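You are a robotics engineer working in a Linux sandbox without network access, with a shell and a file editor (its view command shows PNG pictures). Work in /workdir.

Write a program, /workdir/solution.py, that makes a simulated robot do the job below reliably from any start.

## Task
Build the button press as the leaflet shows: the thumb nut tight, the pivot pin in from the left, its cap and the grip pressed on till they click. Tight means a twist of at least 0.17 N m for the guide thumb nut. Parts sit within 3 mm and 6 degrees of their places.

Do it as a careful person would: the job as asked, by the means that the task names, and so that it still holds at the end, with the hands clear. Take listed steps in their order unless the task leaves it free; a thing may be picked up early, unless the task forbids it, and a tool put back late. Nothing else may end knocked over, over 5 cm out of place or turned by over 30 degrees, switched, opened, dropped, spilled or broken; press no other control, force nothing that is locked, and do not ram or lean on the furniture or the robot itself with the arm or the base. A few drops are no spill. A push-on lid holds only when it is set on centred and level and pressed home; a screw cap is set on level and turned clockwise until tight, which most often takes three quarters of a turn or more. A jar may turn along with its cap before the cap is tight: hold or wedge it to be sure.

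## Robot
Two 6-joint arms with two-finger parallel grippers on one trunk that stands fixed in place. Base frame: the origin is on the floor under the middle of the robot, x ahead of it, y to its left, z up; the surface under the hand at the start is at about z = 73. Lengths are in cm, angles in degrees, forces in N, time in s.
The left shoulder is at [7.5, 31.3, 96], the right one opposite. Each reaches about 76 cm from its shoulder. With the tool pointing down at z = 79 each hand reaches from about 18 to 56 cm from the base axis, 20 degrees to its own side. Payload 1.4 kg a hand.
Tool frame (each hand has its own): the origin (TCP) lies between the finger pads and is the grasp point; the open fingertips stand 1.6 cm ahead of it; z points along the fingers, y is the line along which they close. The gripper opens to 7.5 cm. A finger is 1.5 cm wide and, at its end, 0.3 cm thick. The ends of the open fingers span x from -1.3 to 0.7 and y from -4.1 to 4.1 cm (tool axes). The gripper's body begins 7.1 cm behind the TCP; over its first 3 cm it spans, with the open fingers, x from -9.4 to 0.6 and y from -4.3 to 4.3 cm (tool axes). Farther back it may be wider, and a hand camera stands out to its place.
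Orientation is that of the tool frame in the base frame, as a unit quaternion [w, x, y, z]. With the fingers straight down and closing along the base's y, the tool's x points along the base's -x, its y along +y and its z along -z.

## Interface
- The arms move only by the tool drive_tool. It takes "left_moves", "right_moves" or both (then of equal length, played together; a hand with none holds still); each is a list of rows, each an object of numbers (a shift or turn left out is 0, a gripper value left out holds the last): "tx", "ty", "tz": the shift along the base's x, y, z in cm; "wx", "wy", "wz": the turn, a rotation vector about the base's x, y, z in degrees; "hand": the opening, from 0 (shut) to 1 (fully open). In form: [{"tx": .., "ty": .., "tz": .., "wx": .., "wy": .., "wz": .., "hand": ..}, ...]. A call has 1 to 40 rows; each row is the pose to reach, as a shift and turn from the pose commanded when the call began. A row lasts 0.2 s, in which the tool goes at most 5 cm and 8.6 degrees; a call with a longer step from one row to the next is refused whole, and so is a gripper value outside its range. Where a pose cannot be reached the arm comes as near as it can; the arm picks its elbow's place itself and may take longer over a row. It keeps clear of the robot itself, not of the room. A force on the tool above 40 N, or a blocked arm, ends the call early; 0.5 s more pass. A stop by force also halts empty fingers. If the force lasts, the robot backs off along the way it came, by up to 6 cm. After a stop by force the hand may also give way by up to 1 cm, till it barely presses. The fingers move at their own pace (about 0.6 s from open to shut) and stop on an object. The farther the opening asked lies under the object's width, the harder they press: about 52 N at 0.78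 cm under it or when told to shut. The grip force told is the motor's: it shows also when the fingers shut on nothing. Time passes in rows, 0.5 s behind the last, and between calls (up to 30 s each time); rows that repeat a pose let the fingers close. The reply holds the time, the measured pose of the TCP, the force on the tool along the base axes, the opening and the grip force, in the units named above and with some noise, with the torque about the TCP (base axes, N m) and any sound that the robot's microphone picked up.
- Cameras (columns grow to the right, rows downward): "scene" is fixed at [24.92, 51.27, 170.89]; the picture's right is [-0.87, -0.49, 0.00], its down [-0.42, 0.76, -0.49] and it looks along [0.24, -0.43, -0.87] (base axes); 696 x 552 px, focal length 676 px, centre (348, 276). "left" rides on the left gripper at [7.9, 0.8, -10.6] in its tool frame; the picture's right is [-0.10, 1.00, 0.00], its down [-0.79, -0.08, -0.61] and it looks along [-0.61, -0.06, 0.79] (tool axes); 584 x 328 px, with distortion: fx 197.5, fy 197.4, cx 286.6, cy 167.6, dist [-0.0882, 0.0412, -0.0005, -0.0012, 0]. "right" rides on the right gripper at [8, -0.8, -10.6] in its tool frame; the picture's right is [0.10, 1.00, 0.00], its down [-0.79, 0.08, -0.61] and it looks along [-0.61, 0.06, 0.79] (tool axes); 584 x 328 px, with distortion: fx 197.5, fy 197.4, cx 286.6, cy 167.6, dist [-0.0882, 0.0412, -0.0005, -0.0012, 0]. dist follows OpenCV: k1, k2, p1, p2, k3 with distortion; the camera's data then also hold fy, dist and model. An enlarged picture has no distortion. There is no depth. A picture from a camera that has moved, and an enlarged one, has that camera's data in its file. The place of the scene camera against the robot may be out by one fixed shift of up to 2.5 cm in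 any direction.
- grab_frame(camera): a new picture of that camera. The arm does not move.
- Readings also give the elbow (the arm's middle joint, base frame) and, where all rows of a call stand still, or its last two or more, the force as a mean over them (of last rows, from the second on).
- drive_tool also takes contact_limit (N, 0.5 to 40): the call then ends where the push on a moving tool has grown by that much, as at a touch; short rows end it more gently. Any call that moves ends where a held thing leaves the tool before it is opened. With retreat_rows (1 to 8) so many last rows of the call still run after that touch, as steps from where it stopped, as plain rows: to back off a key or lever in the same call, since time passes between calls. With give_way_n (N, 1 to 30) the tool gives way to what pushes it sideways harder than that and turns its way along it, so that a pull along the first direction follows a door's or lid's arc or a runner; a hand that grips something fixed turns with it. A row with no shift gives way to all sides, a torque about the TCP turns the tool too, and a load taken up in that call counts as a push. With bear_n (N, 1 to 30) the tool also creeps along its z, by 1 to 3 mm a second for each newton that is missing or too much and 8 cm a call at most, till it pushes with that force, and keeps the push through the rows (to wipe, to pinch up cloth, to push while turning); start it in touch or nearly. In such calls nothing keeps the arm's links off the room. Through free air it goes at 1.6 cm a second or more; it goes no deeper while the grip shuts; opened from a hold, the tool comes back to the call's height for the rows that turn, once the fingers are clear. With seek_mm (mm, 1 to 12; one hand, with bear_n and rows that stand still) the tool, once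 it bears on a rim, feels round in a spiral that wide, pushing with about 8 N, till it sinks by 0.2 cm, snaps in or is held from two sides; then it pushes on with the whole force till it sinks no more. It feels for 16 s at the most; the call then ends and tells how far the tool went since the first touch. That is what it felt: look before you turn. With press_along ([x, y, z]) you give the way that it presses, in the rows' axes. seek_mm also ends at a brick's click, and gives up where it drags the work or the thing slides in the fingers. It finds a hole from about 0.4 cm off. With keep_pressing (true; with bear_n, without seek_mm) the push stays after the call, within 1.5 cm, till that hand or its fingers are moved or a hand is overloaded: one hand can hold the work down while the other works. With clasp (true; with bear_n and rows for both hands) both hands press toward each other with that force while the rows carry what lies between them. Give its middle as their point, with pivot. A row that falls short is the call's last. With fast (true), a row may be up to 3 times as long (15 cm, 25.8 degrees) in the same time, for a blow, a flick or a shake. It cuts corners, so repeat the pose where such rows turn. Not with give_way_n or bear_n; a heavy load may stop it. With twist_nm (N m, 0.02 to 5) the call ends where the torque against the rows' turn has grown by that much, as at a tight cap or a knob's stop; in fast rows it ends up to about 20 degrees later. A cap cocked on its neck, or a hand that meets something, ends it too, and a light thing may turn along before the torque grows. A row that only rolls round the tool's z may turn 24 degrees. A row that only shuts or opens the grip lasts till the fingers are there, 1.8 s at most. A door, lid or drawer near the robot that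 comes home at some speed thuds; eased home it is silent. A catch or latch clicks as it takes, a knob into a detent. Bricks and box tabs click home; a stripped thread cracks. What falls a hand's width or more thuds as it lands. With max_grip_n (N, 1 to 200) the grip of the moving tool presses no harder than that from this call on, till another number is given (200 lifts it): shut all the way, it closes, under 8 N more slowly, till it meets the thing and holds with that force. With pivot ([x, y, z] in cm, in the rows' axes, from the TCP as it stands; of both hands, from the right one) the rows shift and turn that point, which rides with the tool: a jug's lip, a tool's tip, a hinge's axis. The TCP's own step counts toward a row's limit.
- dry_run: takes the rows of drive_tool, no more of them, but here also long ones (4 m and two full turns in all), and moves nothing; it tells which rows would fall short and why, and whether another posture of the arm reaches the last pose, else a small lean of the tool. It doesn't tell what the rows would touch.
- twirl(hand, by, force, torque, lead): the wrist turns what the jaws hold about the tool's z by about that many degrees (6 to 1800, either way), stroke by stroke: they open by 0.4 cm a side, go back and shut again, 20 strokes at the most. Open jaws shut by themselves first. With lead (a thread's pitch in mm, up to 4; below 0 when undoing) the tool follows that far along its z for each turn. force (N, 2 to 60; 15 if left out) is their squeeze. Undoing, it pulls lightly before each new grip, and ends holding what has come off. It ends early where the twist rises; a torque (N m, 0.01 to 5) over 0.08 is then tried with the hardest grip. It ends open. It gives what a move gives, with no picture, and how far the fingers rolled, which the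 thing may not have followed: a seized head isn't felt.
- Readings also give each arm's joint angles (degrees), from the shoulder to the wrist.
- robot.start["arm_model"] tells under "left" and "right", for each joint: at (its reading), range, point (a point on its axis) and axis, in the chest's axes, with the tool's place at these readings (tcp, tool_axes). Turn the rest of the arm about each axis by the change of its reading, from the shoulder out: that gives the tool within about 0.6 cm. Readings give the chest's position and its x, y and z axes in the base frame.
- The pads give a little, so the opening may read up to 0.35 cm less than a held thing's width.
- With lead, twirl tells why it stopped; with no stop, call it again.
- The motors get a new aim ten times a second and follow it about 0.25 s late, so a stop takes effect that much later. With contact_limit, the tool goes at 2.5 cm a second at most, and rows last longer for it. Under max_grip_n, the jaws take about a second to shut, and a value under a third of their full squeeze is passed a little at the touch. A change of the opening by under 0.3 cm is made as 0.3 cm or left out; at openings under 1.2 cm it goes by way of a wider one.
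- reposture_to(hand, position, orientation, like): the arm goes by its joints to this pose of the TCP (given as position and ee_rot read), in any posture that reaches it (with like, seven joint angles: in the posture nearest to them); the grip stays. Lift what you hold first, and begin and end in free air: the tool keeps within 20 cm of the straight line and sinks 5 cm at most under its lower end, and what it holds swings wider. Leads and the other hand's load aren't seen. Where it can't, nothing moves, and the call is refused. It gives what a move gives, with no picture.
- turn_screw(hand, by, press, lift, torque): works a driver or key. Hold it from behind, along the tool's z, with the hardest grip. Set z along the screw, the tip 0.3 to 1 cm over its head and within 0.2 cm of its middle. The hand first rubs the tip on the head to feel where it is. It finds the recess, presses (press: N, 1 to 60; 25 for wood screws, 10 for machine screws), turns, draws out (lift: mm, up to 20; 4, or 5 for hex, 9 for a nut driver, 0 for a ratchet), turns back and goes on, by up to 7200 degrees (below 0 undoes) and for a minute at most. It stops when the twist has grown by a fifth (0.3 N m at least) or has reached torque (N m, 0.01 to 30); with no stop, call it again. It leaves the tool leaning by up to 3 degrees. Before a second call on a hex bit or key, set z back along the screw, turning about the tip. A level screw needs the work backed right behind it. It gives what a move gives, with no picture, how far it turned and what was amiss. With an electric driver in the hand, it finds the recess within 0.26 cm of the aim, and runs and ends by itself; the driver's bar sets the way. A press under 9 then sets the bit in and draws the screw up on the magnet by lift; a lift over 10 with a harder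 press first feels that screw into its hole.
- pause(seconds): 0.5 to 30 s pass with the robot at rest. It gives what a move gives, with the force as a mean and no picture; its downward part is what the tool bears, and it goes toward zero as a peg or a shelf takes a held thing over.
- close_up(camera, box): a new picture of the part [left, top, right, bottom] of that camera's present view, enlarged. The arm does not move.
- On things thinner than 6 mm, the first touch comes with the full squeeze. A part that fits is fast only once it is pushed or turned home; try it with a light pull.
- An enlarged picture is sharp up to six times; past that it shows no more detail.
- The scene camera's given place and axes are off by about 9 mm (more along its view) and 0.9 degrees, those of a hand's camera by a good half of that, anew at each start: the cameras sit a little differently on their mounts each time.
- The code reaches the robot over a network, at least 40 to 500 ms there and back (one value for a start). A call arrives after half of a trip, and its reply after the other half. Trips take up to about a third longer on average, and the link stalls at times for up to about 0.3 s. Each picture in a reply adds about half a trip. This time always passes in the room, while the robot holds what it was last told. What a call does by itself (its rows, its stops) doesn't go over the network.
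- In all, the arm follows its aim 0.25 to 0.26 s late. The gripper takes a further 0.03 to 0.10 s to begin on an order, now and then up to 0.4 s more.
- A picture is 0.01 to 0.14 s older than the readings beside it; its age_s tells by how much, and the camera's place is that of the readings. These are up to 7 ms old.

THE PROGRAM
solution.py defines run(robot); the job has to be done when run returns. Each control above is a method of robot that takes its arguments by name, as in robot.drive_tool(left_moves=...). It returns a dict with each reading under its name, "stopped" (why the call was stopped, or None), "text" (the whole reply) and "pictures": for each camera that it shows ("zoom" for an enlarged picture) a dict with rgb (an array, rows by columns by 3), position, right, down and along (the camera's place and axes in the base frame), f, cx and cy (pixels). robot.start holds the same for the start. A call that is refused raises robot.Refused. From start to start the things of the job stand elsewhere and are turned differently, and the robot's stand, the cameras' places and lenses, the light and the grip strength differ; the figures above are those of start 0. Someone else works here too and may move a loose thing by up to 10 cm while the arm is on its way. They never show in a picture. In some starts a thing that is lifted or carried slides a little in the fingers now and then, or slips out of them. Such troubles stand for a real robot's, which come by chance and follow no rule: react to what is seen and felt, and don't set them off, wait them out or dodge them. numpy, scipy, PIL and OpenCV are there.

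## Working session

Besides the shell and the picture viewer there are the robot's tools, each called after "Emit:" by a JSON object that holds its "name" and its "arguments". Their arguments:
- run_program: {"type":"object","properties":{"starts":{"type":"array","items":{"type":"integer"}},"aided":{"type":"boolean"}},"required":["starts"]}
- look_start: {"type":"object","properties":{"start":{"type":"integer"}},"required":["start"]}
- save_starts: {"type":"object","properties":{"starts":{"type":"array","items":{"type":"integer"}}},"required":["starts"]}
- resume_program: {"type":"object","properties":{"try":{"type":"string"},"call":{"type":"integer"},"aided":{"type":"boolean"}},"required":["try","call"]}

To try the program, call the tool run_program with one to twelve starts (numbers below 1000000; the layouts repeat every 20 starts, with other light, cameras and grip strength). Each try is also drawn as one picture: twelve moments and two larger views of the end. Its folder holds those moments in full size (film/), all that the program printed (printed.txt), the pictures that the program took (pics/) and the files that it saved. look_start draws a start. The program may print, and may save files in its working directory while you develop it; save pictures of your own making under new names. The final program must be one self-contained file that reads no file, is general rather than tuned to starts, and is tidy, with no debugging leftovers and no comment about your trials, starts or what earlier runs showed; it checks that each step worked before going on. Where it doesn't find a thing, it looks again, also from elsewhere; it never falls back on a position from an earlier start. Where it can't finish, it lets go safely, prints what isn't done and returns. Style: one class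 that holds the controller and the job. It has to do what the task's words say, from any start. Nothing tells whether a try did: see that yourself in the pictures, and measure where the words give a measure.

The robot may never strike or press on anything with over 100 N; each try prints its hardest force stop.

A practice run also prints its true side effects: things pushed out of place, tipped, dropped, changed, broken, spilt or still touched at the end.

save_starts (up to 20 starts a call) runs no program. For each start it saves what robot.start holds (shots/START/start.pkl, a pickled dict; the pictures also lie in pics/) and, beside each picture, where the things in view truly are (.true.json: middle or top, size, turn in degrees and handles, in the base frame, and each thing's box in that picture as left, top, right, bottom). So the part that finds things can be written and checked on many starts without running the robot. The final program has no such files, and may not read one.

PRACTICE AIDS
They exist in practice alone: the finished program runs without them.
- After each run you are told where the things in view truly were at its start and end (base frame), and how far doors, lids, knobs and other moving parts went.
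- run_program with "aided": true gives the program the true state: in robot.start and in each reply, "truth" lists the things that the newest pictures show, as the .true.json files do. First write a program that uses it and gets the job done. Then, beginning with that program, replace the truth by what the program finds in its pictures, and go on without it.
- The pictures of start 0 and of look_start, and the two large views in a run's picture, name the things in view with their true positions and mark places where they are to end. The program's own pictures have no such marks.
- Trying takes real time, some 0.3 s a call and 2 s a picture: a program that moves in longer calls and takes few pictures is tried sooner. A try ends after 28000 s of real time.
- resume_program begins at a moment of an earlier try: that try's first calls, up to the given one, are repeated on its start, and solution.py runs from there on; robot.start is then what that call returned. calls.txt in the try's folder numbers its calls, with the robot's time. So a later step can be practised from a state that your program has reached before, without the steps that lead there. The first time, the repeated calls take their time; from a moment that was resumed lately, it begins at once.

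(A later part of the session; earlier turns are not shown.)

```bash
cd /workdir; cat src/f_parts.py
```

```text
    # ------------------------------------------------------------ planning grasps

    def costs(self, hand, name, T, grasps, seating, slack=0., skew=0):
        """For each grasp: the cost of taking the part at T or of leaving it there; infinite where it can't be done."""
        part, width = PARTS[name], width_of(name, grasps.reshape(-1, 4, 4)[0])
        if seating:
            rises = [T @ shift(0, 0, RELEASE.get(name, 0.)), T @ shift(0, 0, part.depth + .5)]
        else:
            rises = shift(np.outer([0, LIFT.get(name, 1.5)], Z)) @ askew(name, T, skew)
        tools = np.array([rises[0] @ grasps, rises[1] @ grasps, rises[0] @ grasps @ shift(0, 0, -2 if seating else -4)])
        q, spare = self.reach(hand, tools)
        spare = spare.min(0) + 3 * slack
        cost = np.where(spare > (3 if seating else 5), 2 * np.clip(1 - spare / 16, 0, 1) ** 2 + np.abs(q[0, ..., 4]) / 300, np.inf)
        if not seating and not slack:
            roll = np.abs(tools[0, ..., 2, 1])
            cost += np.where(roll < .17, 20 * np.maximum(roll - .09, 0), np.inf)
        boxes, wide = self.obstacles(hand, [name, 'arm']), width + 1 if seating else opening(width, skew)
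        for stage, gap in enumerate((wide, width, wide)):
            left = np.isfinite(cost)
            if left.any():
                share = self.room(hand, q[stage][left], gap, boxes)[0]
                cost[left] += np.where(share > -slack, 1.5 * (1 - np.minimum(share, 1)) ** 2, np.inf)
        left = np.isfinite(cost)
        mark = apply(rises[1], .3 * Z) if seating else apply(T, middle_of(name))
        eyes = (tools[1 if seating else 2][left] @ self.mount(hand))[:, :3, 3]
        crossing = SIDE[hand] * (T[1, 3] - apply(tools[0][left], -WRIST_TO_TOOL)[:, 1])
        cost[left] += hidden(eyes, mark, moved(self.frame(), FRAME_SHAPE)['solids']) + seating * np.clip(crossing / 20, 0, 1)
        return cost + self.dislike(hand, tools[0])

    def dislike(self, hand, tools):
        """How much tool poses are like those in which this hand has failed at the present step."""
        return sum(np.clip(3 * (tools[..., :3, :3] * T[:3, :3]).sum((-1, -2)) - 7.5, 0, 1)
                   * (np.linalg.norm(tools[..., :3, 3] - T[:3, 3], axis=-1) < 8) for T in self.failed[hand])

    def options(self, hand, name, T, grasps, seating=False, skew=0):
        """The least cost of each kind of these grasps at T, and the grasp that has it."""
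        cost = self.costs(hand, name, T, grasps, seating, skew=skew)
        best = np.arange(len(grasps)), cost.argmin(1)
        return cost[best], grasps[best]

    @staticmethod
    def liking(name):
        """What each kind of grasp costs by itself; the grip must not hide the rod from the hand's own camera."""
        tilts = np.repeat(TILTS, len(GRASPS[name]) // len(TILTS))
        if name == 'grip':
            return np.clip((48 - np.abs(tilts - 37)) / 5, 0, 6)
        return np.abs(tilts - TILT.get(name, 25)) / 60

    def seating_costs(self, hand, name):
        return self.options(hand, name, self.frame() @ PARTS[name].seat, GRASPS[name], True)[0] + self.liking(name)

    def spots(self, name, rests, keep_off=()):
        """Free places on the table where a part may be set down in these ways, as its poses, and the room around them."""
        grid = np.array([(x, y, self.level()) for x in range(33, 62, 3) for y in range(-58, 41, 3)], float)
        boxes = self.obstacles('left', [name, 'arm'])[1:] + list(keep_off)
        rests = [pose(turn(2, heading(self.frame()[:3, 0]) + a)) @ rest for rest in rests
                 for a in ([0] if is_round(name, rest) else REST_TURNS.get(name, range(0, 360, 45)))]
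        places = np.array([shift(grid) @ rest for rest in rests]).reshape(-1, 4, 4)
        points = apply(places, corners_of(PARTS[name].boxes))
        free = np.minimum(distance(points, boxes).min(1), 1 + points[..., 0].min(1) - TABLE_FRONT)
        return places[free > 3.5], free[free > 3.5]

    def plan(self, name, detour=DETOUR, keep_off=None):
        """The first leg of the best way to a part's seat; with keep_off, only to a handy place outside those boxes."""
        hands = SEATED_BY.get(name, SIDE)
        seats = {hand: self.seating_costs(hand, name) if keep_off is None else self.liking(name) for hand in hands}
        takes = [(hand, GRASPS[name], 0, *self.options(hand, name, self.loose[name], GRASPS[name])) for hand in SIDE]
        legs = [Leg((cost + seats[hand]).min(), hand, grasps[(cost + seats[hand]).argmin()], 0, None)
                for hand, _, _, cost, grasps in takes if hand in hands and keep_off is None]
        best = min(legs, key=lambda leg: leg.cost, default=NO_LEG)
        ways = SAFE_RESTS[name][:1 if PARTS[name].spins else None]
        for rests in (ways[:1], ways):
            best = self.best_leg(name, best, detour, takes, seats, self.spots(name, rests, keep_off or ()), 10)
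            if np.isfinite(best.cost):
                return best
        axes = GRASPS[name][:, 0, :3, 2]
        seats = {hand: np.minimum(seat, 3 + (seat + angle(axes[:, None], axes) / 25).min(1)) for hand, seat in seats.items()}
        best = self.best_leg(name, best, 0, self.makeshifts(name), seats, self.spots(name, ways, keep_off or ()), None)
        if np.isfinite(best.cost):
            return best
        self.doubt(name)
        raise Trouble(f'there is no way to take the {name}')

    def makeshifts(self, name):
        """The best ways to take a loose part when it may also be held crosswise, or turn between the fingers."""
        takes = []
        for hand, table, skew in product(SIDE, [GRASPS[name], *makeshift_tables(name)], range(-45, 46, 15)):
            width = width_of(name, table[0, 0])
            if abs(skew) < 55 - 7 * width:
                cost, grasps = self.options(hand, name, self.loose[name], table, skew=skew)
                takes.append((hand, table, skew, cost + abs(skew) * (1 + width) / 40, grasps))
        return sorted((take for take in takes if np.isfinite(take[3]).any()), key=lambda take: take[3].min())[:4]

    def best_leg(self, name, best, detour, takes, seats, spots, count):
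        """The best leg so far, or a better one to one of the spots, from which the part can be taken on to its seat.

        A take is a hand, a table of grasps, a skew and its options; count is how many kinds of grasp are weighed."""
        takes = [take for take in takes if np.isfinite(take[3]).any()]
        ends = [(hand, GRASPS[name], seat) for hand, seat in seats.items() if np.isfinite(seat).any()]
        starts = [(hand, table, cost) for hand, table, _, cost, _ in takes]
        if not starts or not ends:
            return best
        least = detour + sum(min(cost.min() for *_, cost in choices) for choices in (starts, ends))
        if best.cost < least + .7:
            return best
        places, free = (values[::1 + len(values) // 1500 // 2 * 2] for values in spots)
        ranks = sum(np.min([self.reach_hints(places, *choice, count) for choice in choices], 0) for choices in (starts, ends))
        ranks += nearest(places[:, :3, 3], [self.loose[name][:3, 3]]) / 60 - free / 9 + self.random.random(len(free))
        for tried, place in enumerate(places[np.argsort(ranks)][:40]):
            if best.cost < least + .7 + .1 * tried:
                break
            onward = min(self.best_grasp(name, place, *end, count)[0] for end in ends)
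            for hand, table, skew, take, grasps in takes if np.isfinite(onward) else ():
                cost, kind, grasp = self.best_grasp(name, place, hand, table, take, count)
                if detour + cost + onward < best.cost:
                    best = Leg(detour + cost + onward, hand, grasps[kind], skew, place @ grasp @ inverse(grasps[kind]))
        return best

    def best_grasp(self, name, place, hand, table, other_end, count):
        """The best grasp at a place on the table, given what each kind of grasp costs at the leg's other end."""
        kinds = np.argsort(other_end)[:np.isfinite(other_end).sum()][:count]
        cost, grasps = self.options(hand, name, place, table[kinds])
        best = (cost + other_end[kinds]).argmin()
        return cost[best] + other_end[kinds[best]], kinds[best], grasps[best]

    def reach_hints(self, places, hand, table, other_end, count):
        """A quick guess, by reach alone, of the cost of the best grasp at each place."""
        hints = np.full(len(places), 99.)
        for kind in np.argsort(other_end)[:np.isfinite(other_end).sum()][:count]:
            grasps = table[kind, ::2]
            closing, pointing = (places[:, 2, :3] @ grasps[:, :3, axis].T for axis in (1, 2))
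            i, j = np.nonzero((np.abs(closing) < .2) & (pointing < -.62))
            spare = self.reach(hand, places[i] @ grasps[j])[1]
            np.minimum.at(hints, i, other_end[kind] + np.clip(2 - spare / 10, 0, 9) ** 2)
        return hints

    # ------------------------------------------------------------ taking a part

    def see_loose(self, name, T, view, reach, rises=(0,)):
        """A loose part's pose as a view shows it within reach of T, or None."""
        middle, upright, view = middle_of(name), is_round(name, T), self.covered(view, name)
        guesses = [shift(0, 0, rise) @ swung(T, middle, a) for a in ((0,) if upright or reach < 1 else (0, -8, 8)) for rise in rises]
        match = search(PARTS[name].shape, guesses, view, reach, level_trust(T, 1, .01 if upright else 8), middle, True, tries=3 + len(guesses))
        return match.pose if self.worth(name, match, view) > .33 else None

    def see_held(self, hand, camera=None):
        """Corrects the estimates from a view of the held part; tells whether it is seen, or None if it is out of sight."""
        name, camera = self.held[hand][0], camera or hand
        part, T = PARTS[name], self.load(hand)
        ends = apply(T, [(0, 0, 0), np.array(part.hold) + Z])
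        view = self.covered(self.look(camera, ends.mean(0), 1.8 + np.linalg.norm(ends[1] - ends[0]) / 2), name)
        shown = len(outline(part.shape, T, view))
        if shown < 35:
            return None
        pinch, closing, best = apply(T, np.array(part.hold) + .7 * Z), self.tool(hand)[:3, 1], None
        for turns, cm, degrees, enough in (([0], .2, 2.5, .3), ([0, -7, 7, -15, 15, -25, 25], .5, 4, .4)):
            trust = np.linalg.inv(self.slip(hand, cm, degrees) + np.diag([.1, .1, .1, .3, .3, .3]) ** 2)
            guesses = pose(rotation(np.outer(turns, closing)), pinch) @ shift(-pinch) @ T
            match = search(part.shape, guesses, view, 2.5 * cm, trust, part.hold, tries=3 + len(turns))
            if match.count > .6 * shown and match.score > max(enough, best.score + .08 if best else 0):
                best = match
            if match.score > .42:
                break
        for _ in range(2 if best else 0):
            if self.learn_part(view, best, lambda state: self.load(hand, state)):
                return True
            if best.score < .42 or camera != hand:
                break
            self.unsettle_load(hand, .5, 10)
        return False

    def clear_of(self, hand, q):
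        """Parks the other arm if it is near that posture of this one."""
        if self.room(hand, q, FULL_GAP, self.arm_boxes(OTHER[hand]))[1] < 3.5:
            self.park(OTHER[hand])

    def take(self, hand, name, grasp, skew=0):
        """Takes a loose part; returns False if it is not where it was thought to be."""
        place, width = self.loose[name], width_of(name, grasp)
        gap = opening(width, skew)
        q = self.reach(hand, askew(name, place, skew) @ grasp @ shift(0, 0, -4))[0]
        self.clear_of(hand, q)
        self.travel(hand, q, gap)
        for back, reach, rises in ((1.8, 2., (0, -.5, .5)), (0, .6, (0,))):
            view = self.look(hand, apply(place, middle_of(name)), 1.5 + back / 2 + size_of(name) / 2)
            seen = self.see_loose(name, place, view, reach, rises)
            if seen is None and back and self.shows(view, name):
                self.doubt(name)
                return False
            place = place if seen is None else seen
            self.loose[name] = levelled(self.loose[name], place)
            T = askew(name, place, skew) @ grasp
            if self.reach(hand, T)[1] < -3:
                return False
            self.slide(hand, T @ shift(0, 0, -back), 1.)
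            self.settle(hand, T @ shift(0, 0, -back), (0, 0, 1), within=.25 if back else .12, tries=3)
        self.set_gap(hand, 0, max_grip_n=SQUEEZE.get(name, 200))
        if not -.45 < self.gap[hand] - width < .25 + abs(skew) / 15:
            self.set_gap(hand, gap)
            self.slide(hand, self.tool(hand) @ shift(0, 0, -3), .8)
            self.forget(name)
            return False
        del self.loose[name]
        self.note_load(hand, name, askew(name, place, skew * (self.gap[hand] < width + .25)))
        self.slide(hand, shift(0, 0, LIFT.get(name, 1.5) + .5) @ self.tool(hand), .6, free=False)
        self.check_load(hand)
        self.see_held(hand)
        return True

    def fitting(self, hand, T, seating):
        """The pose T, turned about the part's axis so that it suits the present grasp; None if no turn does."""
        name = self.held[hand][0]
        spins = pose(turn(2, np.arange(-180, 180, 5.) if PARTS[name].spins is None else [0]))
        cost = self.costs(hand, name, T, spins @ inverse(self.in_hand(hand)), seating, .7)
        return T @ spins[cost.argmin()] if np.isfinite(cost.min()) else None

    def carry(self, hand, T):
        """Takes the held part to a pose in free air."""
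        q = self.reach(hand, T @ inverse(self.in_hand(hand)))[0]
        self.clear_of(hand, q)
        self.travel(hand, q)
        self.check_load(hand)
        self.unsettle_load(hand, .06, .7)

    def let_go(self, hand):
        """Takes the load off the arm and opens the fingers; returns where the part is left."""
        self.check_load(hand)
        T = self.load(hand)
        del self.held[hand]
        self.follow(hand, self.joints(hand)[None], free=False)
        self.set_gap(hand, self.gap[hand] + 1.35)
        return T

    def set_down(self, hand, place=None, keep_off=()):
        """Sets the held part down at a place on the table, or else at the nearest free one."""
        name = self.held[hand][0]
        places = self.spots(name, SAFE_RESTS[name], keep_off)[0]
        near = self.place_of(name) if place is None else place
        safest = np.abs(places[:, 2, 2] - SAFE_RESTS[name][0][2, 2]) < .1
        places = places[np.argsort(np.linalg.norm(places[:, :3, 3] - near[:3, 3], axis=1) - 25 * safest)][:300]
        fits = (self.fitting(hand, T, False) for T in ([] if place is None else [place]) + list(places))
        place = next((T for T in fits if T is not None), None)
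        if place is None:
            return self.lay_down(hand)
        self.put_on_table(hand, place)

    def put_on_table(self, hand, place):
        name = self.held[hand][0]
        self.carry(hand, shift(0, 0, 1.5) @ place)
< truncated lines 250-268 >
...@ turns[i, 2]).min() * Z)
            places, free = self.spots(name, pose(turn(2, [0, 180])) @ rest)
            q, spare = self.reach(hand, places @ grasp)
            worth = np.minimum(spare, 15) + 2 * free - nearest(places[:, :3, 3], [HANDY * [1, SIDE[hand], 1]]) / 2 - 99 * (spare < 4)
            for j in np.argsort(-worth)[:min(20, (spare > 4).sum())]:
                if self.room(hand, q[j], width, self.obstacles(hand, [name, 'arm']))[0] > -1:
                    return missing[i], places[j]
        return np.inf, None

    def lay_down(self, hand):
        """Lets the held part settle on a free place from an attitude in which it will not stay."""
        name = self.held[hand][0]
        place = self.leaning_places(hand, name, inverse(self.in_hand(hand)))[1]
        if place is None:
            raise Trouble(f'there is no place to set the {name} down')
        self.put_on_table(hand, place)
        self.forget(name)

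    def tumble(self, name):
        """Takes a flat part that lies the wrong way up, and leans it over so far that it settles a better way."""
        legs = []
        for hand, _, skew, cost, grasps in self.makeshifts(name):
            kinds = np.flatnonzero(cost < cost.min() + 2)
            for kind in {cost.argmin(), *(kinds[(self.loose[name] @ grasps[kinds])[:, 2, 0].argsort()[[0, -1]]])}:
                missing, place = self.leaning_places(hand, name, grasps[kind])
                legs.append(Leg(cost[kind] + missing / 20, hand, grasps[kind], skew, place))
        best = min(legs, key=lambda leg: leg.cost, default=NO_LEG)
        if not np.isfinite(best.cost):
            self.doubt(name)
            raise Trouble(f'there is no way to turn the {name} over')
        if self.take(best.hand, name, best.grasp, best.skew):
            self.lay_down(best.hand)

    def fetch(self, name):
        """Gets a part into a hand that can seat it; returns the hand and the seat, turned to suit the grasp."""
        if name in self.seated:
            return self.retake(name)
        detour = DETOUR
        for _ in range(8):
            if name not in self.loose:
                self.survey()
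            if PARTS[name].spins and self.loose[name][2, 2] < .9:
                self.tumble(name)
                continue
            _, hand, grasp, skew, place = self.plan(name, detour)
            if not self.take(hand, name, grasp, skew):
                self.failed[hand].append(self.tool(hand))
                self.survey()
                continue
            seat = self.fitting(hand, self.frame() @ PARTS[name].seat, True) if place is None else None
            if seat is not None:
                return hand, inverse(self.frame()) @ seat
            self.set_down(hand, place)
            detour *= 2
        raise Trouble(f'the {name} could not be taken')

    def retake(self, name):
        """Draws a part that is amiss at its seat out again; returns the hand and the seat."""
        part, plans = PARTS[name], []
        for hand in SEATED_BY.get(name, SIDE):
            cost, grasps = self.options(hand, name, self.place_of(name), GRASPS[name], True)
            cost += self.liking(name)
            plans.append((cost.min(), hand, self.seated[name] @ grasps[cost.argmin()]))
        cost, hand, grasp = min(plans, key=lambda plan: plan[0])
        if not np.isfinite(cost):
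            raise Trouble(f'there is no way to take the {name} again')
        self.go_over(hand, grasp, part.width + 1.4, 2.5)
        self.close_on(hand, grasp, part.width, SQUEEZE.get(name, 200))
        self.note_load(hand, name, self.frame() @ self.seated.pop(name))
        if not self.withdraw(hand):
            raise Trouble(f'the {name} does not come out')
        return hand, part.seat

    # ------------------------------------------------------------ bringing a part to its seat

    def over_seat(self, hand, seat, height):
        """The tool pose that has the held part that high over a seat (given in the frame's axes)."""
        return self.work() @ seat @ shift(0, 0, height) @ inverse(self.in_hand(hand))

    def off_seat(self, hand, seat):
        """The held part's shift and turn from a seat, in the seat's axes."""
        return between(self.work() @ seat, self.load(hand))

    def sight(self, hand, seat, height):
        """Looks at the frame, the held part and the part in focus with each hand's camera that has them in view.

        Tells whether all that should be seen was seen."""
        self.check_load(hand)
        point = apply(self.work() @ seat, (0, 0, height))
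        radius = 7 + 5 * (self.held[hand][0] == 'lever') + max(distance(point, boxes_at(self.frame(), FRAME_BOXES)) - 2, 0)
        frames, parts, bases = [], [], []
        for camera in (hand, OTHER[hand]):
            ray = apply(inverse(self.camera(camera)), point)
            if camera == hand or np.abs(ray[:2]).max() < .8 * ray[2] < 30:
                frames.append(self.look_at_frame(camera, point, radius))
                if frames[-1] or camera == hand:
                    parts.append(self.see_held(hand, camera))
                if frames[-1] and self.focus:
                    bases.append(self.see_focus(camera, point, 4.5))
        if not any(frames):
            raise Lost('the frame is not where it was')
        return all(any(seen) or False not in seen for seen in (parts, bases))

    def approach(self, hand, seat, height):
        """Carries the held part over its seat and has the other hand watch."""
        self.carry(hand, self.work() @ seat @ shift(0, 0, height + 1))
        self.watch_seat(hand, seat, height)

    def watch_seat(self, hand, seat, height, anew=False):
        rises = [.2, .6, 1.1, .8 + PARTS[self.held[hand][0]].hold[2] / 2] + [-1] * bool(self.focus)
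        marks = apply(self.work() @ seat, np.outer(np.add(height, rises), Z))
        self.watch(hand, marks[1], marks, anew)

    def align(self, hand, seat, height, within):
        """Brings the held part over a seat by sight."""
        name, misses = self.held[hand][0], 0
        for look in range(5):
            before = self.off_seat(hand, seat)
            if not self.sight(hand, seat, height):
                misses += 1
                if misses > 2 or self.gripping(OTHER[hand]):
                    raise Trouble(f'the {name} or its place is not seen')
                self.watch_seat(hand, seat, height, True)
                continue
            off, T = self.off_seat(hand, seat), self.over_seat(hand, seat, height)
            if self.reach(hand, T)[1] < -1:
                raise Trouble(f'the {hand} hand cannot reach the place of the {name}')
            far = np.linalg.norm(off[:3] - height * Z) > .5 or np.linalg.norm(off[3:]) > 3
            if far:
                self.slide(hand, T, .5)
            self.settle(hand, T, self.in_hand(hand)[:3, 3], (self.work() @ seat)[:3, 2], within)
            if np.linalg.norm(off[:3] - before[:3]) < .25 and (look or not far):
                return

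    def stroke(self, hand, seat, keys):
        """Traces keys from a seat with the held part, which may touch something; returns how far off the seat it ends."""
        self.trace(hand, self.work() @ seat, self.in_hand(hand), keys)
        self.check_load(hand)
        self.unsettle_load(hand, .04, .7)
        self.unsettle_focus(.5)
        return self.off_seat(hand, seat)

    def leanings(self, hand, seat, height):
        """Directions across the seat in which there is room to lean the held part, the surest first."""
        name = self.held[hand][0]
        ahead = heading(inverse(self.in_hand(hand))[:3, 2])
        ways = turn(2, ahead + np.array([90, -90, 180, 135, -135, 0]))[..., 0]
        leans = np.c_[0 * ways + height * Z, np.cross(Z, ways) * ENTRY[name][1]]
        q, spare = self.reach(hand, nudge(self.work() @ seat, leans) @ inverse(self.in_hand(hand)))
        share = np.minimum(self.room(hand, q, self.gap[hand], self.obstacles(hand))[0], spare / 4)
        return ways[np.argsort(-np.minimum(share, .3), kind='stable')[:max(2, (share > 0).sum())]]

    def lean_in(self, hand, seat, mouth, way):
        """Leaning, the held part dips into its seat's mouth, is pushed against the wall and comes upright."""
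        back, lean = ENTRY[self.held[hand][0]]
        self.stroke(hand, seat, [np.r_[rows, (mouth + height) * Z - way * back * behind, np.cross(Z, way) * lean * share, way * push - press * Z]
                                 for rows, behind, height, share, push, press in [
                                     (3, 1, .5, 1, 0, 0), (4, 1, 0, 1, 0, 3), (1, 1, 0, 1, 0, 4), (4, 0, -.1, 1, 1.8, 4),
                                     (1, 0, -.1, 1, 1.8, 4), (6, 0, -.1, -.2, 1, 4), (2, 0, -.2, 0, 0, 3)]])

    def rock(self, hand, seat, newtons=4., twist=0.):
        """Wobbles the held part about its leading end while it is pushed along its seat's axis."""
        height = self.off_seat(hand, seat)[2] - .1
        keys = [np.r_[1, 0, 0, height, 2.5 * np.cos(a), 2.5 * np.sin(a), twist * np.sin(a / 2), 0, 0, -newtons]
                for a in np.arange(12) * np.pi / 3]
        return self.stroke(hand, seat, keys + [np.r_[2, 0, 0, height, 0, 0, 0, 0, 0, -newtons]])

    def enter(self, hand, seat, mouth, tries=9):
        """Feels the held part into its seat's mouth: straight at first, and leaning if that fails."""
        name = self.held[hand][0]
        deep = mouth - ENTERED.get(name, .4)
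        for attempt in range(tries):
            self.align(hand, seat, mouth + .3, .06)
            if attempt and attempt % 2 == 0:
                ways = self.leanings(hand, seat, mouth)
                self.lean_in(hand, seat, mouth, ways[(attempt // 2 - 1) % len(ways)])
            else:
                aim, axis = seat @ shift(self.random.normal(size=3) * [.1, .1, 0] * (attempt > 1)), (self.work() @ seat)[:3, 2]
                self.correct(hand, self.over_seat(hand, aim, mouth - .15), self.in_hand(hand)[:3, 3], axis, force=-axis)
            off = self.off_seat(hand, seat)
            for least in (-.2, .1, .2):
                if deep < off[2] < mouth - least and np.hypot(*off[:2]) < .6:
                    off = self.rock(hand, seat, twist=3 * (name == 'guide'))
            if off[2] <= deep and np.hypot(*off[:2]) < .45:
                return
            self.slide(hand, self.over_seat(hand, seat @ shift(off[:3] * [1, 1, 0]), mouth + .7), .4, free=False)
            if attempt % 3 == 2 and not self.gripping(OTHER[hand]):
                self.watch_seat(hand, seat, mouth, True)
        raise Trouble(f'the {name} does not go in')

    def lower(self, hand, seat, height, tries=3, newtons=3., twist=0.):
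        """Pushes the held part along its seat's axis by stages, rocking it where it sticks; tells whether it got to the height."""
        off, stuck = self.off_seat(hand, seat), 0
        while off[2] > height + .15 and stuck < tries:
            before, goal = off[2], max(height, off[2] - .9)
            off = self.stroke(hand, seat, [np.r_[rows, off[:2] * .5, goal, 0, 0, 0, 0, 0, -newtons] for rows in (3, 1)])
            if off[2] > max(goal + .15, before - .3):
                stuck += 1
                off = self.rock(hand, seat, newtons + stuck, twist) if stuck < tries else off
        return off[2] < height + .3

    # ------------------------------------------------------------ pressing a part home with both hands

    def strength(self, hand, q, way):
        """The force with which a hand can push that way before its aim leads it too far."""
        lead = give(hand, q, PINCH, 30 * way)
        return 30 * MOST_LEAD / np.abs(lead).max() if self.spare_angle(hand, q + lead) > -1 else 0.

    def grasp_worth(self, hand, grasps, gap, without, way=None, enough=20):
        """For tool poses in the frame's axes: how well the hand gets there and pushes that way; 0 where it can't."""
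        q, spare = self.reach(hand, np.array([self.frame() @ grasps @ shift(0, 0, -back) for back in (0, 2.5)]))
        able, worth = np.flatnonzero((spare.min(0) > 3) & (np.abs(q[0, :, 4]) < 72)), np.zeros(len(grasps))
        for i, room in zip(able, self.room(hand, q[:, able], gap, self.obstacles(hand, without))[0].min(0) if len(able) else ()):
            if room > -.1:
                force = enough if way is None else min(self.strength(hand, q[0, i], way), enough)
                worth[i] = force + 6 * min(room, 1) + min(spare[:, i].min(), 12) / 4 + self.random.random()
        return worth * .9 ** self.dislike(hand, self.frame() @ grasps)

    @staticmethod
    def best_of(worths, grasps):
        hand = max(worths, key=lambda hand: worths[hand].max())
        if worths[hand].max() < 12:
            raise Trouble('no hand can take hold of the press')
        return hand, grasps[worths[hand].argmax()]

    def go_over(self, hand, grasp, gap, back, alone=True):
        """Brings a hand to back cm short of a tool pose in the frame's axes, and looks at the frame from there."""
        q = self.reach(hand, self.frame() @ grasp @ shift(0, 0, -back))[0]
        if alone:
            self.clear_of(hand, q)
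        self.travel(hand, q, gap)
        if not self.look_at_frame(hand, apply(self.frame() @ grasp, PINCH), 10, .5):
            self.check_frame()

    def close_on(self, hand, grasp, width, squeeze=200):
        self.slide(hand, self.frame() @ grasp, .7)
        self.settle(hand, self.frame() @ grasp, PINCH, within=.1)
        self.set_gap(hand, 0, max_grip_n=squeeze)
        if abs(self.gap[hand] - width) > .5:
            raise Trouble(f'the {hand} hand did not get hold')

    def brace(self, hand, name, way, enough):
        """Closes a hand on a seated part, in a posture from which it can push that way."""
        part = PARTS[name]
        grasps = part.seat @ GRASPS[name].reshape(-1, 4, 4)
        grasp = self.best_of({hand: self.grasp_worth(hand, grasps, part.width + 1.2, [name], way, enough)}, grasps)[1]
        self.go_over(hand, grasp, part.width + 1.4, 2.5, False)
        self.close_on(hand, grasp, part.width)

    def press(self, hand, way, helper, counter, share, levels):
        """One hand pushes ever harder, and the other with a share of that the counter way, till it snaps."""
        starts = {arm: self.tool(arm) for arm in SIDE}
        most = self.strength(helper, self.joints(helper), counter)
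        for level in levels:
            forces = level * np.array([.2, .45, .7, .9, 1, 1, 1, .75, .5, .25, 0, 0])
            holds = np.clip(share(np.maximum(forces, np.roll(forces, -1) * (forces > 0))), 0, most)
            self.drive({hand: self.pushing(hand, starts[hand], PINCH, np.outer(forces, way)),
                        helper: self.pushing(helper, starts[helper], PINCH, np.outer(holds, counter))})
            if self.snapped() or max(np.linalg.norm((self.tool(arm) - starts[arm])[:3, 3]) for arm in SIDE) > 2.5:
                break

    def snapped(self):
        return 'snap' in self.heard or 'click' in self.heard
```

```bash
cd /workdir; sed -n 1,330p src/d_core.py
```

```text
# ---------------------------------------------------------------- the controller and the job

# What the pictures teach, in blocks of six numbers: each arm's joint offsets, backlash, passing play,
# camera mount and the place of its load, then the places of the scene camera, the frame and the part in focus.
BLOCKS = {name: slice(6 * i, 6 * i + 6) for i, name in enumerate(
    [f'{hand} {kind}' for hand in SIDE for kind in ('joints', 'backlash', 'play', 'mount', 'load')] + ['scene', 'frame', 'focus'])}
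PLAY = .13
ARM_DOUBT = [1, 1, 1, 2.5, 2.5, 3] + [.1] * 6 + [PLAY] * 6 + [.4, .4, .4, .5, .5, .5] + [0] * 6
FIRST_DOUBT = np.array(ARM_DOUBT * 2 + [1.5, 1.5, 2, 1, 1, 1] + [5, 5, .2, .1, .1, 10] + [0] * 6)
LOOSE = trust_of(1.5, 1.5, 1.5, 4, 4, 4)
USUAL_LAG = np.array([[-.45, -.9, -.5, -.6, -.55, -.3], [.45, .7, .6, .5, .55, .3]])  # degrees, turning down and up


class PressBuilder:
    def __init__(self, robot):
        self.robot = robot
        self.state, self.spread = 0 * FIRST_DOUBT, np.diag(FIRST_DOUBT ** 2)
        self.read, self.gap, self.grip, self.heard = {}, {}, {}, ''
        self.flank = {hand: np.zeros(6) for hand in SIDE}
        self.note(robot.start)
        self.aim = {hand: forward(hand, q) for hand, q in self.read.items()}
        self.lag = {hand: USUAL_LAG.copy() for hand in SIDE}
        self.lens = robot.start['pictures']
        self.mounts = {hand: inverse(self.aim[hand]) @ self.told_camera(self.lens[hand]) for hand in SIDE}
        self.white = {name: np.median(lens['rgb'], (0, 1)) for name, lens in self.lens.items()}
        self.frame_anchor, self.front = None, 0.
        self.loose, self.last_seen = {}, {}
        self.seated, self.tried, self.fast, self.faint = {}, set(), set(), set()
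        self.held, self.focus = {}, None
        self.fixtures, self.unsure, self.refuted = [], [], []
        self.failed = {hand: [] for hand in SIDE}
        self.random = np.random.default_rng(0)

    # ------------------------------------------------------------ readings and estimates

    def note(self, reply):
        """Takes in the readings of a reply."""
        self.heard += ''.join(line for line in reply.get('text', '').splitlines() if line.startswith('heard'))
        for hand in SIDE:
            if hand + '_position' in reply:
                R = Rotation.from_quat(np.roll(reply[hand + '_ee_rot'], -1)).as_matrix()
                self.note_pose(hand, pose(R, reply[hand + '_position']))
                self.gap[hand], self.grip[hand] = reply[hand + '_finger_gap'], reply[hand + '_gripper_force']
        return reply

    def note_pose(self, hand, T):
        q = joints_for(hand, T)[0]
        kept = np.exp(-np.maximum(np.abs(q - self.read.get(hand, q)) - .08, 0) / 3)
        play = BLOCKS[hand + ' play']
        self.state[play] *= kept
        self.spread[play] *= kept[:, None]
        self.spread[:, play] *= kept
        self.spread[play, play] += np.diag(PLAY ** 2 * (1 - kept ** 2))
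        self.read[hand] = q

    @staticmethod
    def told_camera(picture):
        axes = np.array([picture['right'], picture['down'], picture['along']]).T
        return pose(Rotation.from_matrix(axes).as_matrix(), picture['position'])

    def note_flanks(self, hand):
        """Works out on which side of its backlash each joint's torque holds it."""
        q = self.read[hand]
        lead = joints_for(hand, self.aim[hand])[0] - q - self.lag[hand].mean(0)
        torque = STIFFNESS * np.radians(lead + give(hand, q, (-3.8, 0, -10), 7.5 * Z)) + [0, 5, 4, 0, 0, 0]
        self.flank[hand] = np.tanh(torque / .25)

    def offsets(self, hand):
        return self.state[BLOCKS[hand + ' joints']]

    def joints(self, hand, state=None):
        """The true joint angles."""
        state = self.state if state is None else state
        offsets, backlash, play = (state[..., BLOCKS[f'{hand} {kind}']] for kind in ('joints', 'backlash', 'play'))
        return self.read[hand] + offsets + play - (.2 + backlash) * self.flank[hand]

    def lead(self, hand):
        """By how much each joint's aim leads it."""
        return joints_for(hand, self.aim[hand])[0] + self.offsets(hand) - self.joints(hand)

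    def tool(self, hand):
        return forward(hand, self.joints(hand))

    def mount(self, hand, state=None):
        return nudge(self.mounts[hand], (self.state if state is None else state)[..., BLOCKS[hand + ' mount']])

    def camera(self, name, state=None):
        state = self.state if state is None else state
        if name == 'scene':
            return nudge(self.told_camera(self.lens[name]), state[..., BLOCKS[name]])
        return forward(name, self.joints(name, state)) @ self.mount(name, state)

    def frame(self, state=None):
        return nudge(self.frame_anchor, (self.state if state is None else state)[..., BLOCKS['frame']])

    def level(self):
        """The table's height."""
        return TABLE if self.frame_anchor is None else self.frame()[2, 3]

    def unsettle_frame(self, cm, degrees, guess=None):
        """Allows for the frame having slid or turned on the table."""
        block = BLOCKS['frame']
        if guess is not None:
            slid = between(self.frame(), guess)
            self.frame_anchor = self.frame() @ pose(turn(2, slid[5]), [slid[0], slid[1], 0])
            self.state[block] = 0
        self.spread[block, block] += np.diag([cm, cm, 0, 0, 0, degrees]) ** 2

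    def work(self, state=None):
        """The frame's pose, shifted as far as the part in focus is off its seat."""
        state = self.state if state is None else state
        seat = PARTS[self.focus].seat if self.focus else np.eye(4)
        return nudge(self.frame(state) @ seat, state[..., BLOCKS['focus']]) @ inverse(seat)

    def focus_on(self, name):
        """Has the pictures correct the place of that seated part from now on, or of none."""
        self.focus, block = name, BLOCKS['focus']
        self.state[block] = self.spread[block] = self.spread[:, block] = 0
        if name:
            self.state[block] = between(PARTS[name].seat, self.seated[name])
            self.unsettle_focus(1)

    def unsettle_focus(self, share):
        if self.focus:
            self.spread[BLOCKS['focus'], BLOCKS['focus']] += np.diag(np.multiply(DRIFT[self.focus], share) ** 2)

    def learn(self, predict, seen, information, floor):
        """Kalman update from a pose seen by a camera; a pose that is too surprising is refused."""
        noise = np.linalg.inv(information + .01 * LOOSE) + floor
        state, steps = self.state.copy(), .01 * np.r_[np.zeros((1, len(self.state))), np.eye(len(self.state))]
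        for _ in range(3):
            errors = between(seen, predict(state + steps))
            J = (errors[1:] - errors[0]).T / .01
            surprise = J @ (state - self.state) - errors[0]
            weight = np.linalg.inv(J @ self.spread @ J.T + noise)
            gain = self.spread @ J.T @ weight
            state = self.state + gain @ surprise
        if surprise @ weight @ surprise > 45:
            return False
        rest = np.eye(len(state)) - gain @ J
        self.state, self.spread = state, rest @ self.spread @ rest.T + gain @ noise @ gain.T
        return True

    def learn_part(self, view, match, place):
        """Kalman update from the match of a small part; place tells its pose for a state."""
        measured = inverse(view['camera']) @ match.pose
        sight = inverse(measured)[:3, 3]
        floor = np.diag([.02, .02, .02, .3, .3, .3]) ** 2
        floor[:3, :3] += np.outer(sight, sight) * .013 ** 2
        floor[3:, 3:] += np.eye(3) - np.outer(unit(sight), unit(sight))
        return self.learn(lambda state: inverse(self.camera(view['name'], state)) @ place(state), measured, match.information, floor)

    def load(self, hand, state=None):
        """The pose of the part in a hand."""
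        state = self.state if state is None else state
        return nudge(self.camera(hand, state) @ self.held[hand][1], state[..., BLOCKS[hand + ' load']])

    def in_hand(self, hand):
        """The held part's pose in tool axes."""
        return inverse(self.tool(hand)) @ self.load(hand)

    def slip(self, hand, cm, degrees):
        """Covariance of a slip of the held part between the fingers."""
        pinch, lever = np.array(PARTS[self.held[hand][0]].hold) + .7 * Z, np.eye(6)
        lever[:3, 3:] = np.radians(np.cross(pinch, np.eye(3))).T
        J = lever @ np.kron(np.eye(2), self.in_hand(hand)[:3, :3].T) * [cm, .25 * cm, cm, .35 * degrees, degrees, .35 * degrees]
        return J @ J.T

    def unsettle_load(self, hand, cm, degrees):
        block = BLOCKS[hand + ' load']
        self.spread[block, block] += self.slip(hand, cm, degrees)

    def note_load(self, hand, name, T):
        """Starts the estimate of a part that the fingers have closed on at T."""
        block, P = BLOCKS[hand + ' load'], inverse(self.tool(hand)) @ T
        self.held[hand] = name, inverse(self.mount(hand)) @ shift(-apply(P, PARTS[name].hold + .55 * Z) * Y) @ P
        self.state[block] = self.spread[block] = self.spread[:, block] = 0
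        self.unsettle_load(hand, .2, 1.5)

    def place_of(self, name):
        """Where a part is now."""
        for hand, (held, _) in self.held.items():
            if held == name:
                return self.load(hand)
        return self.frame() @ self.seated[name] if name in self.seated else self.loose[name]

    # ------------------------------------------------------------ pictures

    def look(self, name, point=None, radius=0.):
        """A view of that camera, enlarged so that it shows about radius cm around the point."""
        lens = self.lens[name]
        size = np.array(lens['rgb'].shape[1::-1])
        middle = half = size / 2
        if point is not None:
            seen = apply(inverse(self.camera(name)), point)
            seen[2] = max(seen[2], 3.)
            ray = seen[:2] / seen[2]
            k1, k2 = lens.get('dist', (0, 0))[:2]
            squared = min(ray @ ray, 2.)
            half = size / 2 * np.clip(2 * lens['f'] * radius / seen[2] / size[1], 1 / 6, 1)
            middle = [lens['cx'], lens['cy']] + lens['f'] * ray * (1 + k1 * squared + k2 * squared ** 2)
            middle = np.clip(middle, half, size - half)
        box = [int(round(edge)) for edge in np.r_[middle - half, middle + half]]
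        picture = self.note(self.robot.close_up(camera=name, box=box))['pictures']['zoom']
        if name in SIDE:
            self.note_pose(name, self.told_camera(picture) @ inverse(self.mounts[name]))
        view = dict(make_view(picture, self.camera(name)), name=name)
        if point is None:
            table = WORK_AREA[in_view(view, WORK_AREA)]
            if len(table) > 100:
                self.white[name] = np.median(view['rgb'][tuple(project(view, table).astype(int).T[::-1])], 0)
        return dict(view, white=self.white[name])

    def cover(self, camera, without=()):
        """What may hide things from a camera."""
        hands = [] if 'arms' in without else SIDE
        shapes = [moved(self.tool(hand), finger_shape(self.gap[hand])) for hand in hands]
        shapes += [shadow_of(self.arm_boxes(hand)[1:]) for hand in hands if hand != camera]
        known = [*self.seated, *self.loose, *(name for name, _ in self.held.values())]
        shapes += [moved(self.place_of(name), PARTS[name].shape) for name in known if name not in without]
        if 'frame' not in without and self.frame_anchor is not None:
            shapes.append(moved(self.frame(), FRAME_SHAPE))
        return join(*shapes)

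    def covered(self, view, *without):
        return dict(view, camera=self.camera(view['name']), cover=self.cover(view['name'], without))

    def see_frame(self, view, reach=0.):
        """Corrects the estimates from the frame's edges in a view; reach is how far off they may be.

        Only a wide view, searched 2 cm or more, is believed when it says that the frame has moved."""
        name, T, view = view['name'], self.frame(), self.covered(view, 'frame')
        matches = [fit(FRAME_SHAPE, T, view, LOOSE, (7, 4, 2, 1)),
                   search(FRAME_SHAPE, [T], view, 1.2, trust_of(.5, .5, .5, .7, .7, .7), (0, 3, 14), cell=3, tries=2)]
        if reach or max(match.score for match in matches) < .4:
            eye = view['camera']
            rolled = [eye @ pose(turn(2, a), 2.3 * step * Z) @ inverse(eye) @ T
                      for a in (0, -2.5, 2.5, -5, 5) for step in np.arange(-(reach // 2), reach // 2 + 1)]
            matches.append(search(FRAME_SHAPE, rolled, view, max(reach, 1.2), LOOSE, (0, 3, 14), cell=3, tries=5))
        match = max(matches, key=lambda match: match.score - .006 * np.linalg.norm(between(T, match.pose)[3:]))
        if match.score < .36 or match.count < 60:
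            return False
        measured = inverse(view['camera']) @ match.pose
        for _ in range(2):
            if self.learn(lambda state: inverse(self.camera(name, state)) @ self.frame(state), measured,
                          match.information, np.diag([.01, .01, .01, .03, .03, .03]) ** 2):
                return True
            if match.score < .45 or reach < 2:
                break
            self.unsettle_frame(.7, 3)
        return False

    def look_at_frame(self, hand, point, radius, reach=0.):
        """Sees the frame around a point with a hand's camera, in a wider view if need be."""
        return self.see_frame(self.look(hand, point, radius), reach) or self.see_frame(self.look(hand, point, 20), 2.)

    def see_focus(self, camera, point, radius, reach=.5):
        """Corrects the place of the part in focus; tells whether it is there, or None if the camera can't see its place."""
        name = self.focus
        part, view = PARTS[name], self.covered(self.look(camera, point, radius), name)
        guesses = self.work() @ part.seat @ pose(turn(2, [0, -1.5, 1.5, -3, 3] if name == 'lever' else [0]))
        if len(outline(part.shape, guesses[0], view)) < 40:
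            return None
        match = search(part.shape, guesses, view, reach, trust_of(*DRIFT[name]), part.hold, tries=4 + len(guesses))
        seen = match.score > .36 and match.count > 25 and self.learn_part(view, match, lambda state: self.work(state) @ part.seat)
        self.seated[name] = nudge(part.seat, self.state[BLOCKS['focus']])
        return seen

    def see_fingers(self, hand):
        """Corrects the hand camera's mount from a view of the fingers."""
        view = self.look(hand, apply(self.tool(hand), (0, 0, -.5)), 3.6)
        guesses = [shift(view['camera'][:3, 2] * depth) @ self.tool(hand) for depth in (0, -.6, .6)]
        match = search(finger_edges(self.gap[hand]), guesses, view, 1.2, trust_of(.5, .5, .5, .6, .6, .6), (0, 0, 0), cell=4)
        return match.score > .6 and self.learn(lambda state: inverse(self.mount(hand, state)), inverse(view['camera']) @ match.pose,
                                                match.information, np.diag([.03, .02, .03, .15, .15, .15]) ** 2)

    # ------------------------------------------------------------ free room

    def arm_boxes(self, hand, q=None):
        q = self.joints(hand) if q is None else q
        side, wide = SIDE[hand], self.gap[hand] / 2
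        boxes = [box_of((-2.5, .7), (-wide - .8, wide + .8), (-1.4, 1.6)), box_of((-6, .7), (-wide - 2, wide + 2), (-4, -1.4)),
                 box_of((-9.4, .7), (-max(4.3, wide + 3.3), max(4.3, wide + 3.3)), (-10.1, -4)), post(3.4, (-21, -10), -4.4),
                 box_of((7.3, 10.1), (.8 * side - 1.4, .8 * side + 1.4), (-13.1, -10.3)), box_of((-1, 8), (-1, 1), (-13, -11.8))]
        knots = arm_balls(hand, q)[[0, 5, 6, 11, 12, 13]]
        return boxes_at(forward(hand, q), boxes) + [bar(*link) for link in zip(knots, knots[1:], (4.5, 6, 5.3, 3.6, 3.6))]

    def obstacles(self, hand, without=()):
        """Boxes around all that this hand must not touch."""
        boxes = [box_of((0, 120), (-120, 120), (50, self.level())), *TRUNK, *self.fixtures]
        if 'frame' not in without and self.frame_anchor is not None:
            boxes += boxes_at(self.frame(), FRAME_BOXES)
        if 'arm' not in without:
            boxes += self.arm_boxes(OTHER[hand])
        for name in [*self.seated, *self.loose]:
            if name not in without:
                boxes += boxes_at(self.place_of(name), PARTS[name].boxes)
        return boxes

    def unknown(self):
        """The room that things not yet found may take."""
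        return [box_of((0, 120), (-120, 120), (50, self.level() + TALLEST))] if self.missing() else []

    def load_balls(self, hand):
        """Balls along the part that a hand holds."""
        if hand not in self.held:
            return np.zeros((0, 5))
        rows = []
        for box in boxes_at(self.in_hand(hand), PARTS[self.held[hand][0]].boxes):
            radius = box.half.min()
            spans = [np.linspace(radius - half, half - radius, 1 + int(2 * half / max(radius, 1)) * (half > radius)) for half in box.half]
            rows += [(*p, radius, .3) for p in apply(box.pose, np.stack(np.meshgrid(*spans), -1).reshape(-1, 3))]
        return np.array(rows)

    def room(self, hand, q, gap, boxes, loaded=False):
        """Spare room at joint angles: as a share of what is ample for close work, and in cm."""
        balls = hand_balls(hand, gap)
        camera = len(balls) - 1
        if loaded:
            balls = np.r_[balls, self.load_balls(hand)]
        links, points = arm_balls(hand, q), apply(forward(hand, q), balls[:, :3])
        spare = distance(np.concatenate([points, links[..., 3:, :]], -2), boxes) - np.r_[balls[:, 3], [LINK_RADIUS] * 11]
        share = (spare / np.r_[balls[:, 4], [1.5] * 11]).min(-1)
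        to_forearm = np.linalg.norm(links[..., 6:12, :] - points[..., camera, None, :], axis=-1).min(-1) - 6
        upper = links[..., 5:6, :] - links[..., :1, :]
        points = points - links[..., :1, :]
        points -= upper * np.clip((points * upper).sum(-1, keepdims=True) / UPPER_ARM ** 2, 0, 1)
        to_upper_arm = (np.linalg.norm(points, axis=-1) - balls[:, 3]).min(-1) - LINK_RADIUS
        return np.min([share, to_forearm, to_upper_arm / 1.5], 0), np.min([spare.min(-1), 7 * to_forearm, to_upper_arm], 0)
```

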